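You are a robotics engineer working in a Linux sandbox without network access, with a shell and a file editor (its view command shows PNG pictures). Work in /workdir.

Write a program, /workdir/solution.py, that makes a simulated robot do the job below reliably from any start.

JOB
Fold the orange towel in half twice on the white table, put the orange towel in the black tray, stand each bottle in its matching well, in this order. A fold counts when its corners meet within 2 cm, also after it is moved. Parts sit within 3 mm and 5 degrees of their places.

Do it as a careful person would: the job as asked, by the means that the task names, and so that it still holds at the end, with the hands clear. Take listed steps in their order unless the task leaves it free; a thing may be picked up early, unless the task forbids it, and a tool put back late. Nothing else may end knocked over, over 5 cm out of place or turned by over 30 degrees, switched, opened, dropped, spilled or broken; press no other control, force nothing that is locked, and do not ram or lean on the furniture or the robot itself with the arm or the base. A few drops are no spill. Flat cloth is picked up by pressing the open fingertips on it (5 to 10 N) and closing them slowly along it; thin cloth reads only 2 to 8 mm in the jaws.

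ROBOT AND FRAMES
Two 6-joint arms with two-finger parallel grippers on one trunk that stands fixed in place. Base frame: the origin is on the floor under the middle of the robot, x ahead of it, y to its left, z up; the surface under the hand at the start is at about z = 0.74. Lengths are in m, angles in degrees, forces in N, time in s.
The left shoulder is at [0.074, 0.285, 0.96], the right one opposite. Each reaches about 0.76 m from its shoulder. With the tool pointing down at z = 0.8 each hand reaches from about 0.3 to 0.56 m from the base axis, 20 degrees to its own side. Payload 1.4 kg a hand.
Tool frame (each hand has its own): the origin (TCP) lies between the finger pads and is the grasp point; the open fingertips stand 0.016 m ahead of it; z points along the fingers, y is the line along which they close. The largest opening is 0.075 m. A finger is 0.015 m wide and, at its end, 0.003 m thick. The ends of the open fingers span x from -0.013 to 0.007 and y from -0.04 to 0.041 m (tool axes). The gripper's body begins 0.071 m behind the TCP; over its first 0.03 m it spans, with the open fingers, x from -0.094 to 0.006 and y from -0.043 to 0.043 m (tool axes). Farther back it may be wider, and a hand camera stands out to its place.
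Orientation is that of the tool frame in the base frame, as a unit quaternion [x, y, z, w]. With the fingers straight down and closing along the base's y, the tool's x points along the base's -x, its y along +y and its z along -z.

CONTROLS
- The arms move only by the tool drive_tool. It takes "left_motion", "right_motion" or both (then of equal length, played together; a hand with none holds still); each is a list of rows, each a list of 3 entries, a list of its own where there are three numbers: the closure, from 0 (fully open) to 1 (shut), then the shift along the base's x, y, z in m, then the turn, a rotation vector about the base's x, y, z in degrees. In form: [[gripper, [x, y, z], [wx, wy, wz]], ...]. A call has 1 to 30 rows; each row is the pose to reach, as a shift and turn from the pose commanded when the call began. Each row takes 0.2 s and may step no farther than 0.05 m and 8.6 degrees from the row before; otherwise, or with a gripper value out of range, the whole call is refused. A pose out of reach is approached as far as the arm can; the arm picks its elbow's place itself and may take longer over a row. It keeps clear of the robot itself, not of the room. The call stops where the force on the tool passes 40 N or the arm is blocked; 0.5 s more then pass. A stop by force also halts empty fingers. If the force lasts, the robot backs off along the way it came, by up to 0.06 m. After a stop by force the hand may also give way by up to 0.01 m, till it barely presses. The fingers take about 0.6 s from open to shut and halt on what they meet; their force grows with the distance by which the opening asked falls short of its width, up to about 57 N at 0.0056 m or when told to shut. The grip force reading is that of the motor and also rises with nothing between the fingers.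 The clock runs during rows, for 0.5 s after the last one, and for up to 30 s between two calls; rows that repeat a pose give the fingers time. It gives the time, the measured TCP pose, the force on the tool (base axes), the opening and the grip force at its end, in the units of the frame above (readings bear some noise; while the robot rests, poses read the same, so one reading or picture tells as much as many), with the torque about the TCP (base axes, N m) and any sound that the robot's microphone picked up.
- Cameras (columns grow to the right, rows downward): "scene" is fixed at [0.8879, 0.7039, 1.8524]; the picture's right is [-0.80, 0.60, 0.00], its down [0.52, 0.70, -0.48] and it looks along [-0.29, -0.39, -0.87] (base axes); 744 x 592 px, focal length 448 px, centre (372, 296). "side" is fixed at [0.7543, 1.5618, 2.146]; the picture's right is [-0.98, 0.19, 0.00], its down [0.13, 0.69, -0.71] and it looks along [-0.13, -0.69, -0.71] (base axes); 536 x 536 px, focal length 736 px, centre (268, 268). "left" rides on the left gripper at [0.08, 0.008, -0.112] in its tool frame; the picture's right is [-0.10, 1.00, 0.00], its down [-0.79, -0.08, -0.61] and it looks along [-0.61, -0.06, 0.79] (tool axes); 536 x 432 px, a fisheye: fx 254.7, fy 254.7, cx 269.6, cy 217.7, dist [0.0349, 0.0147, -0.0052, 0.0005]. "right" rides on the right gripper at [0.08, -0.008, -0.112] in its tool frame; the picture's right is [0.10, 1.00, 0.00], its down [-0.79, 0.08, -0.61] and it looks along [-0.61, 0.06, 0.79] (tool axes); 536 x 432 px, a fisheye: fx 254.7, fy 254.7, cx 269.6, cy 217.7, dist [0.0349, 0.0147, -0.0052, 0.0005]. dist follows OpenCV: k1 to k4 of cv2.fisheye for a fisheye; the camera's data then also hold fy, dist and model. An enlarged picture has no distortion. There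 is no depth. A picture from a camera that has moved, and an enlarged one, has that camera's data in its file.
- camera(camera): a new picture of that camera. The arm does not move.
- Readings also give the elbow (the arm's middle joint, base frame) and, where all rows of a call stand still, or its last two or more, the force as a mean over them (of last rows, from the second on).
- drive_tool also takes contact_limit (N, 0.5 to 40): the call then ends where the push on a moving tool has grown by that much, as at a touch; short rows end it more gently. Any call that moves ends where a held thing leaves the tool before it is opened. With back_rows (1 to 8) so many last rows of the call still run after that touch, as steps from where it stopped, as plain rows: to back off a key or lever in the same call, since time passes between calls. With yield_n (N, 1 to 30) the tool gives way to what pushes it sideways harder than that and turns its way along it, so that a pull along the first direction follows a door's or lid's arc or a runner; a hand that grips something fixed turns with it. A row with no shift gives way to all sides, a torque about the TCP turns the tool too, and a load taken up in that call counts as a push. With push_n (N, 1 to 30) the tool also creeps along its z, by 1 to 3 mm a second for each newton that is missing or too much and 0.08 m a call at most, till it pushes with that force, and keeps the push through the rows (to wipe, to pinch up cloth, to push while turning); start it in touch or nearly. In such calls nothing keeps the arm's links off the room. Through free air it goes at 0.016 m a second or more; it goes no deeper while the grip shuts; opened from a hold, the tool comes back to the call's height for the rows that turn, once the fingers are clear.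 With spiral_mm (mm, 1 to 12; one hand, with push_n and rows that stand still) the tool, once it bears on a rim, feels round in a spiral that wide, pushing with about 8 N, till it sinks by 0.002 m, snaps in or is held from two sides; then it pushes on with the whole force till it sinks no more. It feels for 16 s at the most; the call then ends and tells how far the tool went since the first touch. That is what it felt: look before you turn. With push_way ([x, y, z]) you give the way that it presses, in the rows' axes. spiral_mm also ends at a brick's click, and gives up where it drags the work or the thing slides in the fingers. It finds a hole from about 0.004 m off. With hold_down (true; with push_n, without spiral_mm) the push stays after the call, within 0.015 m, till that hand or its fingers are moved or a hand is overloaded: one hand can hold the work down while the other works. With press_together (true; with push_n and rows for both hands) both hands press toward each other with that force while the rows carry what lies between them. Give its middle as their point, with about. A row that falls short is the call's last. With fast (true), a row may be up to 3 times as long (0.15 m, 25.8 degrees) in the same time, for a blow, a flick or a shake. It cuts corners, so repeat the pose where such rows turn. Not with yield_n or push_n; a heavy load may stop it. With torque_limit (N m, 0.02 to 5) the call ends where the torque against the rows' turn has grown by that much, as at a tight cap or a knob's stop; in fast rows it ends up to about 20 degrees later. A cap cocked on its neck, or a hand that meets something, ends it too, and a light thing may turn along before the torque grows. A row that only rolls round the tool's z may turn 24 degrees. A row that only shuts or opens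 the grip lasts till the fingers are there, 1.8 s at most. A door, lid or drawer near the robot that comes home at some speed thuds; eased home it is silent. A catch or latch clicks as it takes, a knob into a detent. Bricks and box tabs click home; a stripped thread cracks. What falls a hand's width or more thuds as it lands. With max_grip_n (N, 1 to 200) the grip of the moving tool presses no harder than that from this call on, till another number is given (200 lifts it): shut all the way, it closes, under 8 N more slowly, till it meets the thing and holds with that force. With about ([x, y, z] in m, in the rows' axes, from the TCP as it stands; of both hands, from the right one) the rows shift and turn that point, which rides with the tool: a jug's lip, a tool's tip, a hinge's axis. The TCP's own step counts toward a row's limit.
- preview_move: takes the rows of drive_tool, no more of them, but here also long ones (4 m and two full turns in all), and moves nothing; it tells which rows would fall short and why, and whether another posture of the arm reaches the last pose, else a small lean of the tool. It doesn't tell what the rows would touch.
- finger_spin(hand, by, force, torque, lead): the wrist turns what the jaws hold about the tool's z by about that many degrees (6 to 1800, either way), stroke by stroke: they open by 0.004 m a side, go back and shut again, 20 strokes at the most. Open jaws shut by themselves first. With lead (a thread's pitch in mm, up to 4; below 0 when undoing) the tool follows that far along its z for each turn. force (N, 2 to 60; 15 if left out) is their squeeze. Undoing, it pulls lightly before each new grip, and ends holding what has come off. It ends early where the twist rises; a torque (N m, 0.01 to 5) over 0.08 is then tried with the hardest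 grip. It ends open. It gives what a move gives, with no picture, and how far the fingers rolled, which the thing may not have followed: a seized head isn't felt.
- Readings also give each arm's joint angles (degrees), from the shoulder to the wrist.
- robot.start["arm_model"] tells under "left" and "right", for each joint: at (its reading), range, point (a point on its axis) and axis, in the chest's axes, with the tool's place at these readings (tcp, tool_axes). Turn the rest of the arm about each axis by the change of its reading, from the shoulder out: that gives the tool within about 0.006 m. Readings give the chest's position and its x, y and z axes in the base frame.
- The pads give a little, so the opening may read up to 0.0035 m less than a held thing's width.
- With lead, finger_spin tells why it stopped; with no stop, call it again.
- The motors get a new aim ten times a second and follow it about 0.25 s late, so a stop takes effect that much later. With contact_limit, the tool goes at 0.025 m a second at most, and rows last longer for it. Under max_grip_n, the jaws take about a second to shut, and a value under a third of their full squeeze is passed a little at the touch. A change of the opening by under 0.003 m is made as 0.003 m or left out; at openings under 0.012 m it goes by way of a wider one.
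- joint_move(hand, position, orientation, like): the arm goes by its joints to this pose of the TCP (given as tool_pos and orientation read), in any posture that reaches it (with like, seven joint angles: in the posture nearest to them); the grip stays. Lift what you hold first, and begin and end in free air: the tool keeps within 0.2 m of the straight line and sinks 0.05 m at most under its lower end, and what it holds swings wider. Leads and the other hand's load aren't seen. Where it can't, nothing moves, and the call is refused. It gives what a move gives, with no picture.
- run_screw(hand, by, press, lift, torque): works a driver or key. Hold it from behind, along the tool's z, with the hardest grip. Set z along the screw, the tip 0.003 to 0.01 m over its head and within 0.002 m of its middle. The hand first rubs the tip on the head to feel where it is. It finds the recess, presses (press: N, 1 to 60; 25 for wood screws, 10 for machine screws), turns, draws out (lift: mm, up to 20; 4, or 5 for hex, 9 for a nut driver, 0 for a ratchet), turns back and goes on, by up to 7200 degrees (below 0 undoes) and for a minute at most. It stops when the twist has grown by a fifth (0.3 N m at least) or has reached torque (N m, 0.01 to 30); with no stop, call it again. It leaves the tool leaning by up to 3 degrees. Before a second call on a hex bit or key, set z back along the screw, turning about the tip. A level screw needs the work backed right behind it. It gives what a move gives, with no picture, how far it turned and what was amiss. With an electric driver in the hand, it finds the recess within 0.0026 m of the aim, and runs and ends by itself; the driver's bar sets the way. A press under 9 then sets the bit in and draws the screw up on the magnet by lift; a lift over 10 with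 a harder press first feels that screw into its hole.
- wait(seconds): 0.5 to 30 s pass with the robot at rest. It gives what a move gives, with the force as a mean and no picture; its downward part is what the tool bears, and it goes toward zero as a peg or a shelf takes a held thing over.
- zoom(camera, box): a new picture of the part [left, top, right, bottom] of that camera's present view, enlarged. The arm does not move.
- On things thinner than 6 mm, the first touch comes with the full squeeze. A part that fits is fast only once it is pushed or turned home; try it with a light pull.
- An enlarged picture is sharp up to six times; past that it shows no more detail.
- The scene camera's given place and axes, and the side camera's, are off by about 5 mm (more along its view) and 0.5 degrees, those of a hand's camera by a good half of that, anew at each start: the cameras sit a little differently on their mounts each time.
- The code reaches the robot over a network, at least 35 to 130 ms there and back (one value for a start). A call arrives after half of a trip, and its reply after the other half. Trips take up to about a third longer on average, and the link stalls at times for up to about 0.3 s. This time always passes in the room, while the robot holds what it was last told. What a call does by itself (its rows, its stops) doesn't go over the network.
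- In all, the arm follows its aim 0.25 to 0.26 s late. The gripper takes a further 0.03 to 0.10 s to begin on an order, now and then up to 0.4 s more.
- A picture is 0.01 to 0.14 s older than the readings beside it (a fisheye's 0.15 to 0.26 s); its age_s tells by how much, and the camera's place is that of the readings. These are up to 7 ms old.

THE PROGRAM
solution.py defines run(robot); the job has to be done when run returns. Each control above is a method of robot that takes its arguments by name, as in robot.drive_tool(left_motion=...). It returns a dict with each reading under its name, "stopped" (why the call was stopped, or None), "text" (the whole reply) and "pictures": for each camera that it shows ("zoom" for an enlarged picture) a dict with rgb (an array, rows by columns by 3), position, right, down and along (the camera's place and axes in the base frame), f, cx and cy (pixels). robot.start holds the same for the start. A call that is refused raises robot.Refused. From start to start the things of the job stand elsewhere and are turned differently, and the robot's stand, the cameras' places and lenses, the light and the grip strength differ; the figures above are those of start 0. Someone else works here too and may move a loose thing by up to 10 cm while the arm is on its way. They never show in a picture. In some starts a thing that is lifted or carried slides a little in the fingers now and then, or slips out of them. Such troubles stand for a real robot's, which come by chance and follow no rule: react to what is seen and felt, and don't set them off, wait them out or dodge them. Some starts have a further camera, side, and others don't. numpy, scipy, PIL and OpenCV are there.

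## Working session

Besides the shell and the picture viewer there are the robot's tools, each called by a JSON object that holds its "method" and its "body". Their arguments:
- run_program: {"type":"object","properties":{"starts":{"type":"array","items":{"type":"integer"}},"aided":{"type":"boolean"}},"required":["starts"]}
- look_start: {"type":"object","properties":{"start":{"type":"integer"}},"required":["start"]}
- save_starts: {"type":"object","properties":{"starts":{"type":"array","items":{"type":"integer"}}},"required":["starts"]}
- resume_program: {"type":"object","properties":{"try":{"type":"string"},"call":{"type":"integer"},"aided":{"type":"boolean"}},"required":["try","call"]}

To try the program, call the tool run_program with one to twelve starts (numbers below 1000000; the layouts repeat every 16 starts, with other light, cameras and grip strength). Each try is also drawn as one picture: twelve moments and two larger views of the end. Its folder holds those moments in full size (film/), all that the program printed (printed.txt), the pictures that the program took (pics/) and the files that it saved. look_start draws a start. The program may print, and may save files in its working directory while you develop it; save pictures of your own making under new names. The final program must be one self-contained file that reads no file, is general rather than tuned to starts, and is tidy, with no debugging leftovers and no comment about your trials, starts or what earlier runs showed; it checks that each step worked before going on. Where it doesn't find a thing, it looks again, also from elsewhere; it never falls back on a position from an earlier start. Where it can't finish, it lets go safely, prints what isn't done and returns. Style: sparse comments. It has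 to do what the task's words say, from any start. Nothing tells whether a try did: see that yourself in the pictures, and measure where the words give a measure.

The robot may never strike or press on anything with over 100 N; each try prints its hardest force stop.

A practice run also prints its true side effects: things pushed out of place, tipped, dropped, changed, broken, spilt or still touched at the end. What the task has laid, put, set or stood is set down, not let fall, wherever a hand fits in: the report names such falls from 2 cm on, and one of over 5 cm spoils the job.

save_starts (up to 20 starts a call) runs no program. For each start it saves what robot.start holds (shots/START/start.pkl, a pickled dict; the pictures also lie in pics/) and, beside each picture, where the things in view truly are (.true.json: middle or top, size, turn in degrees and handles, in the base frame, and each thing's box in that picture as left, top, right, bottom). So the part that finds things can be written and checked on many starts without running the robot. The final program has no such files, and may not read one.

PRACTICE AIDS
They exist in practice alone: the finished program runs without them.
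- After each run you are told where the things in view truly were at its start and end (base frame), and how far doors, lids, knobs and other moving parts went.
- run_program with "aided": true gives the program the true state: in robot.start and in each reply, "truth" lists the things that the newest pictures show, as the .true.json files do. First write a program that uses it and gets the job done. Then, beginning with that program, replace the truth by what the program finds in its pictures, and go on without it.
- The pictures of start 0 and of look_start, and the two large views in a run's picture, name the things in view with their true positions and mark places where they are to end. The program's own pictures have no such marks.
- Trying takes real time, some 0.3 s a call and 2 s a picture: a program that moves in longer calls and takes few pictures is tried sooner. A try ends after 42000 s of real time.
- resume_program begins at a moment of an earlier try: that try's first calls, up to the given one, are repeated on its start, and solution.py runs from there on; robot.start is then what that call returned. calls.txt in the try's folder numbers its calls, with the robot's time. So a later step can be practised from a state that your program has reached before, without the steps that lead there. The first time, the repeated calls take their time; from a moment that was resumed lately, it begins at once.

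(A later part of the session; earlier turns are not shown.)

View /tmp/m.png

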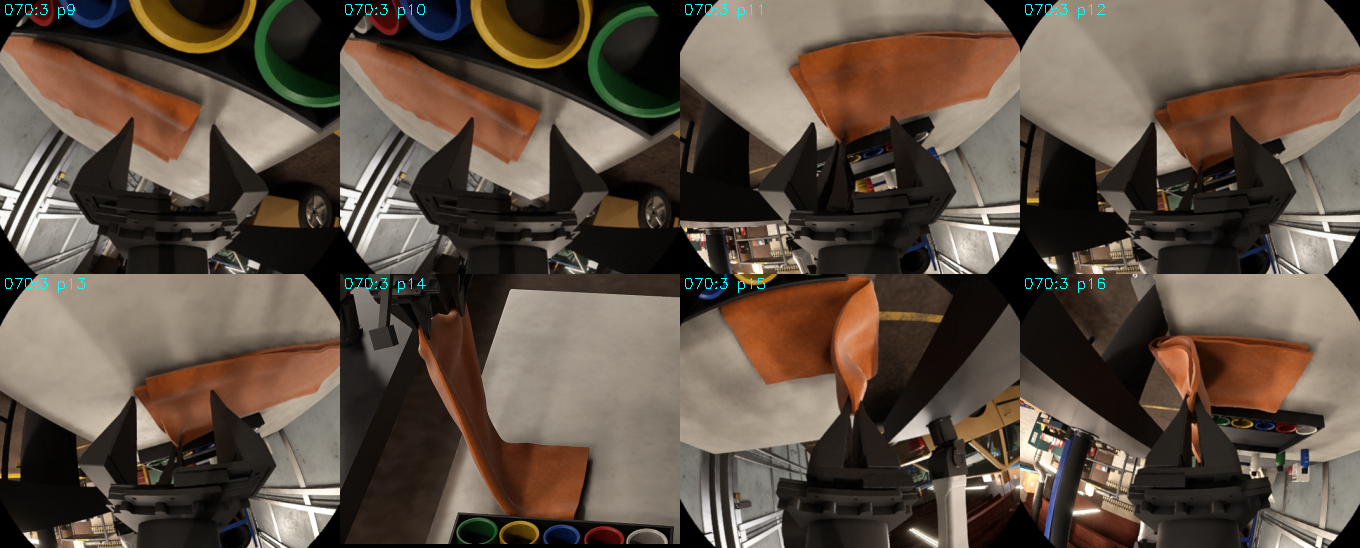

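```bash
cd /workdir; ls; ls dev src; wc -l src/*.py; cat dev/mk.sh
```

```text
dev
pics
runs
shots
solution.py
src
start0
dev:
b.sh
base.py
batch.sh
crop.py
dbg.py
dbg2.py
e1.py
e10.py
e11.py
e12.py
e13.py
e14.py
e15.py
e16.py
e2.py
e3.py
e4.py
e5.py
e6.py
e7.py
e8.py
e9.py
last.sh
lg.sh
mk.sh
mont.py
off.py
old_f_towel_045.py
p.py
pulls.py
r.sh
s_b2.py
s_bite.py
s_bot.py
s_d2.py
s_dr.py
s_f1.py
s_f2.py
s_hang.py
s_jam.py
s_kin.py
s_level.py
s_rep.py
s_rot.py
s_rub.py
s_sc.py
s_st.py
s_tw.py
s_var.py
see.py
sn.sh
src_064
starts
sub.py
sum.py
t6.sh
t_cam.py
t_kin.py
t_kin2.py
t_kin3.py
t_kin4.py
t_plan.py
t_ring.py
t_ring2.py
t_shape.py
t_top.py
tail.sh
tip.py
top.py
truths.py
var.py
x_new.py

src:
a_geometry.py
b_view.py
c_things.py
d_arm.py
e_cloth.py
f_towel.py
g_bottles.py
h_run.py
   94 src/a_geometry.py
  126 src/b_view.py
  217 src/c_things.py
  295 src/d_arm.py
  199 src/e_cloth.py
  350 src/f_towel.py
  400 src/g_bottles.py
   56 src/h_run.py
 1737 total
#!/bin/bash
# mk.sh [stage] : dev build (with dev/s_STAGE.py as entry) ; mk.sh final : the program without logging
cd /workdir
if [ "$1" = final ]; then
  cat src/[a-h]_*.py | grep -v '^ *LOG(' > solution.py
else
  cat src/[a-h]_*.py dev/dbg2.py > solution.py
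  [ -n "$1" ] && cat dev/s_$1.py >> solution.py
fi
python3 -m py_compile solution.py && rm -rf __pycache__ && wc -l solution.py
```

```bash
cd /workdir; cat src/f_towel.py
```

```text
Hold = namedtuple('Hold', 'inset bite bank opening yaw tilt hem beyond')
HOLDS_BY_LAYERS = {1: (Hold(0.015, 0.012, 25, 0.06, 0, 0, 0.0, (0.005, 0.01)), Hold(0.023, 0.012, 25, 0.06, 0, 0, 0.0, (-0.002, 0.008))),
                   2: (Hold(0.02, 0.018, 22, 0.075, 0, 28, 0.0, (0.005, 0.0)), Hold(0.03, 0.027, 12, 0.072, -180, 28, 0.039, (0.0, 0.002)))}


def carry(rig, paths, step):
    arrived = rig.together(paths, step)
    if any(arm.width < 0.001 for arm in paths):
        raise Setback('the towel left the fingers')
    if not arrived:
        raise Setback('the arms were held up')


class HeldEdge:
    """The near edge of the towel, held by its two corners.

    The open towel is taken by its very edge and folded towards the robot. The strip is folded away from the robot;
    its two loose layers are pinched up together into a hem, which uses up some of their length.
    """

    def __init__(self, rig, right, left, layers):
        self.rig, self.layers, self.corners = rig, layers, {rig.right: right, rig.left: left}
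        self.sign, self.holds = {rig.right: 1, rig.left: -1}, dict(zip(self.corners, HOLDS_BY_LAYERS[layers]))
        self.across, self.thick = heading(left.tip - right.tip), 0.005 * layers - 0.001
        self.span, self.crease, self.inset, self.grips = SIDE / layers, 180 * (layers - 1), {}, {}
        for arm, hold in self.holds.items():
            offset = hold.bite * way(self.across - 90) + self.sign[arm] * hold.inset * way(self.across)
            self.grips[arm] = offset, grip_rot(arm, self.corners[arm].tip + offset, self.across + hold.yaw, (0, -10, 10),
                                               leaning(self.across - 90, hold.bank), hold.tilt or -20)
        self.reachable = all(rot is not None for _, rot in self.grips.values())

    def take(self):
        """Grips both corners, notes how far in from the sides the fingers have shut, and gives the edge's middle."""
        left, tips = self.rig.left, []
        left.travel(*left.eased(at(self.corners[left].tip + [0.02, 0.02], TABLE + 0.15), self.grips[left][1]))
        for arm, corner in self.corners.items():
            tip, grip = scoop(arm, corner, *self.grips[arm], self.holds[arm].opening, corner_near, 0.004)
            self.inset[arm] = (grip - tip) @ way(self.across) * self.sign[arm] - 0.002
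            tips.append(tip)
        LOG('insets', list(self.inset.values()), dist(*tips))
        return sum(tips) / 2

    def pose(self, arm, lower, short, height, bank, across=90):
        """The pose that holds a corner so far short of its lower one, and so high."""
        hold, inward = self.holds[arm], way(across - 90 + self.crease)
        flap = at((short - SIDE / 2) * inward, height)
        point = at(lower + SIDE / 2 * inward + self.sign[arm] * self.inset[arm] * way(across), arm.floor) + flap - hold.hem * unit(flap)
        return arm.eased(point, leaning(across - 90, bank) @ tool_rot(across + hold.yaw, hold.tilt))

    def poses(self, middle, short, height, bank, across=90):
        return {arm: self.pose(arm, middle - sign * (self.span / 2 - 0.003) * way(across), short, height, bank, across)
                for arm, sign in self.sign.items()}

    def move(self, legs, step=0.03):
        carry(self.rig, {arm: [leg[arm] for leg in legs] for arm in self.sign}, step)

    def sweep(self, origin, *legs):
        self.move([self.poses(origin + [0, self.span / 2], *leg) for leg in legs])

    def lower_corners(self, low):
        """The free corners as each hand sees its own, and the heading of their edge; None if they lie badly."""
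        lower = {}
        for arm, sign in self.sign.items():
            guess, out = low + [0, self.span * (1 - sign) / 2], unit(-way(self.crease) - sign * way(90))
            shape = Shape.find(arm.look(), guess, 0.15, arm.floor + self.thick)
            good = [c.tip for c in (shape.corners if shape else []) if c.clean > 0.4 / self.layers and c.out @ out > 0.9 and dist(c.tip, guess) < 0.07]
            LOG('lower', arm.hand, guess, shape and [(c.tip, c.clean) for c in shape.corners if dist(c.tip, guess) < 0.07])
            if not good:
                return None
            lower[arm] = max(good, key=lambda tip: tip @ out)
        edge = lower[self.rig.left] - lower[self.rig.right]
        LOG('edge', np.linalg.norm(edge), heading(edge))
        return (lower, heading(edge)) if abs(np.linalg.norm(edge) - self.span) < 0.02 and abs(heading(edge) - 90) < 9 * self.layers else None

    def land(self, lower, across):
        """Sets the held corners down on the free ones, along a path that brings the fold no farther than its place."""
        sag, inward = {arm: np.zeros(3) for arm in lower}, way(across - 90 + self.crease)

        def over(short, height):
            return {arm: self.pose(arm, tip + self.holds[arm].beyond @ way([across - 90, across]) + sag[arm][:2], short,
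                                   height + 1.5 * self.thick + sag[arm][2], 30 * way(self.crease)[0], across) for arm, tip in lower.items()}

        for legs in ([(0.085, 0.104)], [(0.064, 0.099), (0.043, 0.069), (0.03, 0.044)]):
            self.move([over(*leg) for leg in legs], 0.015)
            sag = {arm: arm.aim - arm.pos for arm in lower}
        for arm, sign in self.sign.items():
            seen = tip_near(arm.look(), lower[arm], unit(-inward - sign * way(across)), arm.floor + self.thick, 0.02)
            LOG('lower', arm.hand, None if seen is None else 1000 * (seen - lower[arm]), 1000 * (arm.aim - arm.pos))
            lower[arm] = lower[arm] if seen is None else seen
        self.move([over(0.019, 0.024), over(0.011, 0.012)], 0.01)
        LOG('tips', [(1000 * (arm.tips - at(tip, arm.floor))) for arm, tip in lower.items()])
        LOG('snap', self.rig, at(sum(lower.values()) / 2 + 0.08 * inward, 0.77), 0.05 + self.span / 2)
        for arm, hold in self.holds.items():
            arm.grip = closure(0.014 + self.thick + 0.65 * hold.hem)
        self.rig.play({arm: [(arm.aim + UP * 0.3 * hold.hem, arm.aim_rot)] * 4 for arm, hold in self.holds.items()}, max_grip_n=200)
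        LOG('landed', self.rig)
        away = [(0.019, 0.012), (0.026, 0.042), (0.015, 0.125)]
        self.rig.together({arm: [(arm.aim + at(-(out + 0.4 * hold.hem) * inward, rise), arm.aim_rot) for out, rise in away]
                           for arm, hold in self.holds.items()}, 0.02)
        LOG('snap', self.rig, at(sum(lower.values()) / 2 + 0.08 * inward, 0.77), 0.05 + self.span / 2)

    def fold_back(self, low):
        """Hangs the towel, brushes the table with its free edge so that this trails, lays half of it down and folds back."""
        self.move([self.poses(self.take(), 0.07, 0.16, 15, self.across)])
        back = max(-0.07, 0.25 - low[0])
        for _ in range(3):
            self.sweep(low, (0.05, 0.28, 10), (back, 0.375, 10))
            self.rig.wait()
            self.sweep(low, (back + 0.03, 0.345, 10), (0.06, 0.337, 10), (0.095, 0.3, 10), (0.135, 0.25, 10), (0.18, 0.18, 10), (0.125, 0.12, 22))
            LOG('snap', self.rig, at(low + [0.08, 0.18], 0.79), 0.22)
            lower = self.lower_corners(low)
            if lower:
                return self.land(*lower)
        raise Setback('the towel did not lie down straight')

    def fold_ahead(self, end):
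        """Draws the far half of the strip along the table till it ends here, and folds the near half onto it."""
        self.move([self.poses(self.take() + SIDE * way(self.across - 90), SIDE - 0.015, 0.06, 15, self.across)])
        self.sweep(end, (0.15, 0.16, 12), (0.165, 0.24, 5))
        LOG('snap', self.rig, at(end + [-0.08, 0.09], 0.85), 0.18)
        self.sweep(end, (0.175, 0.185, 0), (0.125, 0.128, -15))
        lower = self.lower_corners(end)
        if not lower:
            raise Setback('the strip did not lie straight')
        self.land(*lower)


class TowelJob:
    """Spreads the towel beside the tray, folds it twice and lays it in the tray."""

    def __init__(self, rig, tray):
        self.rig, self.tray = rig, tray
        self.brink = tray.middle[0] - TRAY_HALF[0] - 0.01
        self.low = np.array([max(self.brink + 0.04, 0.31), tray.middle[1] + TRAY_HALF[1] + 0.055])
        self.middle, self.folds = self.low + SIDE / 2, 0

    def survey(self, half=0.2):
        """Looks at the towel from above; again if it was seen only in part or at a slant, or not at all."""
        shape, points = None, self.middle + box_rim(np.array([half, half]), 3)
        for shift in ([0, 0], [0.15, 0], [0, 0.2], [0, -0.25], [0.2, 0.2]):
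            view, first = self.rig.left.overlook(at(points, TABLE)), shape is None
            shape = Shape.find(view, points.mean(0)) or shape
            if shape is None:
                points = self.low + SIDE / 2 + shift + box_rim(np.array([0.2, 0.2]), 3)
            elif first and (shape.hidden.mean() > 0.15 or shape.hidden[shape.rim[:, 0] < shape.middle[0]].any()
                            or shape.area < 0.065 and dist(view.pos[:2], shape.middle) > 0.16):
                points = (shape.rim + unit(shape.rim - shape.middle) * (0.06 * shape.hidden[:, None] + 0.01))[::15]
            else:
                break
        if shape is None:
            raise Setback('the towel is not to be seen')
        self.middle = shape.middle
        LOG('shape', shape)
        return shape

    def near_edge(self, shape):
        """Two neighbouring corners, right and left, that the hands can take."""
        for right, left in itertools.permutations([c for c in shape.corners if c.clean > 0.3], 2):
            across = heading(left.tip - right.tip)
            if (abs(dist(left.tip, right.tip) - SIDE) < 0.03 and abs(wrap(across - 90)) < 25 and shape.strays(left.tip, right.tip) < 0.025
                    and abs(wrap(heading(right.out) - across - 135)) < 22 and abs(wrap(heading(left.out) - across - 45)) < 22
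                    and min(right.tip[0], left.tip[0]) > max(self.brink + 0.02, 0.28) and right.tip[1] > self.low[1] - 0.04
                    and HeldEdge(self.rig, right, left, 1).reachable):
                return right, left
        return None

    def tip_rot(self, corner):
        return grip_rot(self.rig.left, corner.tip, heading(corner.out), [a + b for a in (0, 180) for b in range(-45, 46, 15)])

    def next_pull(self, shape, last):
        """The corner to drag next and where to; dragging unfurls whatever trails behind."""
        corners = {name: shape.corner(out) for name, out in (('NR', 225), ('NL', 135), ('FL', 45), ('FR', 315))}
        corners['L'] = shape.extreme(way(90))
        square = {'NR': [0, 0], 'NL': [0, SIDE], 'FL': [SIDE, SIDE], 'FR': [SIDE, 0]}
        wide = {'NR': [0, 0], 'NL': [0.02, 0.51], 'FL': [0.36, 0.5], 'FR': [SIDE + 0.03, -0.02], 'L': [0.28, 0.52]}
        if last is None and shape.area < 0.5 * SIDE ** 2:
            wishes = [('L', wide, 0.1)]
        elif corners['NR'].clean < 0.3:
            wishes = [('FL', wide, 0.09), ('NR', wide, 0.05)]
        elif corners['NL'].clean < 0.3:
            wishes = [('NR', wide, 0.14), ('FR', wide, 0.11), ('NL', wide, 0.06)]
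        else:
            wishes = [(name, square, least) for least in (0.1, 0.05, 0.025) for name in square]
        base = self.rig.left.kin.base
        for name, goals, least in wishes + [(name, wide, 0.04) for name in ('FL', 'FR', 'NR', 'NL', 'L')]:
            corner, goal = corners[name], self.low + goals[name]
            goal = base + unit(goal - base) * min(dist(goal, base), 0.68)
            if (name != last and dist(goal, corner.tip) > least and unit(goal - corner.tip) @ corner.out > -0.2
                    and corner.tip[0] > max(self.brink, 0.22) and self.tip_rot(corner) is not None):
                LOG('pull', (0.0, name, corner, goal))
                return name, corner, goal
        return 'C', Corner(shape.middle, way(0), 0.0, 180.0), self.low + SIDE / 2

    def drag(self, corner, goal, misses):
        arm, rot = self.rig.left, self.tip_rot(corner)
        inset, *how = (0.015, 0.06, tip_near, 0.007) if corner.clean > 0.6 and not misses else (0.03 + 0.01 * min(misses, 3), 0.07, None, 1)
        pinch(arm, corner, -corner.out * inset, rot, *how)
        yaw = heading(-rot[:, 0])
        spin = np.clip(wrap(heading(goal - self.low - SIDE / 2) - heading(corner.out)), -45, 45)
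        spin = wrap(np.clip(wrap(yaw + spin - arm.radial(goal)), -90, 90) + arm.radial(goal) - yaw)
        start, end = arm.tips[:2], goal - way(heading(corner.out) + spin) * inset
        path = [arm.eased(at(start + (end - start) * t, arm.floor + 0.03), turn(UP, spin * t) @ rot) for t in (0.25, 0.5, 0.75, 1)]
        arm.follow(path + [arm.eased(at(end, arm.floor + 0.012), path[-1][1])], 0.03)
        let_go(arm)

    def spread(self):
        last, misses = None, 0
        for _ in range(16):
            shape = self.survey(0.21 if last else 0.15)
            edge = self.near_edge(shape)
            if edge:
                return shape, edge
            name, corner, goal = self.next_pull(shape, last)
            try:
                self.drag(corner, goal, misses)
                last, misses = name, 0
            except Setback as setback:
                LOG('setback', setback)
                let_go(self.rig.left)
                last, misses = name if misses else last, misses + 1
        raise Setback('the towel would not lie flat')

    def fold_across(self):
        shape, (right, left) = self.spread()
        LOG('stage', 'fold1')
        HeldEdge(self.rig, right, left, 1).fold_back(self.low)
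        self.rig.right.park()
        self.middle = self.low + [SIDE / 4 + 0.02, SIDE / 2]

    def measure(self, length):
        """The outline and its rectangle, if the towel lies as a rectangle of this length and half a side wide."""
        shape = self.survey(length / 3 + 0.05)
        box, full = shape.oblong()
        size = sorted([dist(box[0], box[1]), dist(box[0], box[3])])
        self.along = wrap(heading(max(box[1] - box[0], box[3] - box[0], key=np.linalg.norm)) - 45, 180) + 45
        LOG('oblong', size, full, heading(box[1] - box[0]))
        LOG('snap', self.rig, at(shape.middle, 0.75), length * 0.65)
        if abs(size[1] - length) > 0.04 or abs(size[0] - SIDE / 2) > 0.035 or full < 0.8:
            self.folds = 1 if abs(size[1] - SIDE) < 0.04 and abs(size[0] - SIDE / 2) < 0.035 and full > 0.8 else 0
            raise Setback('the fold came out crooked')
        return shape, box

    def slide(self, start, goal, spin):
        """Presses the open fingers on the middle of the folded towel and moves it over the table, turning it by spin."""
        arm = self.rig.left
        yaw = min(self.along + np.array([-270, -90, 90]), key=lambda a: max(abs(a - arm.radial(start)), abs(a + spin - arm.radial(goal(1)))))
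        pose = lambda xy, z, share: arm.eased(at(xy, z), tool_rot(yaw + spin * share), 22)
        arm.travel(*pose(start, TABLE + 0.06, 0), MAX_OPEN)
        sag = (arm.aim - arm.pos)[:2]
        arm.follow([pose(start + sag, z, 0) for z in (TABLE + 0.035, TABLE - 0.006)], 0.008)
        LOG('press', 1000 * (arm.tips - at(start, TABLE)), rig_force(arm))
        shares = np.linspace(0, 1, 5 + int(abs(spin) / 6))[1:]
        arm.follow([pose(start + (goal(t) - start) * min(1, 2 * t) + sag, TABLE - 0.006, t) for t in shares], 0.015)
        arm.shift(UP * 0.06)
        self.middle = goal(1)

    def swivel(self, box):
        """Turns the strip till it points away from the robot."""
        along = self.along
        goal = lambda t: np.array([0.355 + SIDE / 2, self.low[1] - 0.025 + np.abs(way(along * (1 - t))) @ [SIDE / 4, SIDE / 2 + 0.02]])
        self.slide(box.mean(0), goal, -along - np.clip(along / 4, -9, 9))

    def fold_along(self):
        for _ in range(4):
            shape, box = self.measure(SIDE)
            across = heading(box[1] - box[0])
            if dist(box[0], box[1]) < dist(box[0], box[3]) and abs(across - 90) < 15 and box[:2, 0].min() > 0.32:
                edge = HeldEdge(self.rig, shape.extreme(way(across + 135)), shape.extreme(way(across + 45)), 2)
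                if edge.reachable:
                    LOG('stage', 'take2')
                    end = np.array([max(self.brink + 0.14, 0.41), self.low[1] - 0.02])
                    edge.fold_ahead(end)
                    self.rig.right.park()
                    self.middle = end + [-SIDE / 4, SIDE / 4]
                    return
            self.swivel(box)
        raise Setback('the strip could not be turned')

    def line_up(self):
        """Brings the folded towel square before the tray's side, and gives the middle of the edge that faces it."""
        goal = self.tray.place(-0.015, TRAY_HALF[1] + 0.06 + SIDE / 4)[:2]
        for left in (2, 1, 0):
            box = self.measure(SIDE / 2)[1]
            edge, inward = (box[0] + box[3]) / 2, unit(box[1] + box[2] - box[0] - box[3])
            spin, off = heading(self.tray.rot[:, 1]) - heading(inward), goal - box.mean(0)
            if not left or abs(spin) < 6 and abs(off[0]) < 0.025 and abs(off[1]) < 0.012:
                return Corner(edge, -inward, 1.0, 180.0), dist(box[0], box[1])
            self.slide(box.mean(0), lambda _: goal + 0.008 * unit(off), 1.3 * spin)

    def stow(self):
        """Takes the towel by the edge that faces the tray and draws it over the wells into the tray."""
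        arm, (edge, width) = self.rig.right, self.line_up()
        self.rig.left.park()
        inward, into = heading(-edge.out), heading(self.tray.rot[:, 1])
        rot = scoop_rot(arm, edge.tip - 0.022 * edge.out, -edge.out, inward - 90)
        start = scoop(arm, edge, -0.022 * edge.out, rot, MAX_OPEN, edge_near, 0.01)[1]
        end = self.tray.place(0.008, BAY - width / 2 + 0.026)[:2]

        def pose(xy, back, height, bank):
            return arm.eased(at(xy + back * way(into), arm.floor + height), leaning(into, bank) @ tool_rot(into - 90))

        LOG('snap', self.rig, at(start + [0, 0.07], 0.77), 0.15)
        beside = self.tray.place(0, TRAY_HALF[1])[:2]
        carry(self.rig, {arm: [pose(start, -0.01, 0.06, 25), pose(beside, 0, 0.09, 25), pose(beside, -0.06, 0.095, 25)]}, 0.02)
        LOG('snap', self.rig, at(beside, 0.79), 0.15)
        carry(self.rig, {arm: [pose(end, 0.08, 0.09, 25)]}, 0.02)
        LOG('snap', self.rig, at(end + [0, 0.13], 0.79), 0.15)
        carry(self.rig, {arm: [pose(end, 0.025, 0.07, 18), pose(end, 0.005, 0.045, 12), pose(end, 0, 0.022, 10)]}, 0.02)
        LOG('snap', self.rig, at(end + [0, 0.08], 0.77), 0.15)
        arm.open(0.03, max_grip_n=200)
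        arm.follow([pose(end, -0.004, 0.05, 8), pose(end, 0.01, 0.15, 0)], 0.02)
        self.tray = find_tray(arm, self.tray)
        shape = Shape.find(arm.look(), self.tray.middle, 0.3, TABLE + 0.015)
        LOG('snap', self.rig, at(end + [0, 0.08], 0.76), 0.16)
        if shape is None:
            raise Setback('the towel is not in the tray')
        local = (at(shape.rim, 0) - self.tray.middle) @ self.tray.rot[:, :2] - [0, BAY]
        LOG('stowed', 1000 * local.min(0), 1000 * local.max(0), shape.area / SIDE ** 2, shape.oblong()[1])
        if (np.abs(local) > BAY_HALF + 0.008).any():
            raise Setback('the towel hangs out of the tray')

    def lay_off(self):
        """Frees both hands after a setback; what they still hold is drawn out along the table, not dropped."""
        rig = self.rig
        for arm in (rig.right, rig.left):
            if arm.grip < 0.9 or arm.width < 0.001:
                let_go(arm)
                arm.park()
        homes = {rig.right: self.low, rig.left: self.low + [0, SIDE / (1 + self.folds)]}
        holding = [arm for arm in homes if arm.grip > 0.9]
        if holding and self.folds < 2:
            legs = [(0.2, 0.3), (0.17, 0.17), (0, 0.06), (0, 0.015)] if max(arm.pos[2] for arm in holding) > TABLE + 0.1 else [(0, 0.015)]
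            rig.together({arm: [arm.eased(at(homes[arm] + [x, 0], arm.floor + z), arm.aim_rot) for x, z in legs] for arm in holding})
        for arm in holding:
            arm.follow([(arm.aim + UP * (arm.floor + 0.02 + RIM * (self.tray.gap(arm.tips) < 0.02) - arm.tips[2]), arm.aim_rot)], 0.02)
            let_go(arm)
            arm.park()

    def work(self):
        """Folds and stows the towel, going back a step where one has failed; tells whether it lies in the tray."""
        for _ in range(6):
            try:
                for self.folds, step in list(enumerate((self.fold_across, self.fold_along, self.stow)))[self.folds:]:
                    LOG('stage', step.__name__)
                    step()
                return True
            except Setback as setback:
                LOG('setback', setback)
                self.lay_off()
        return False
```

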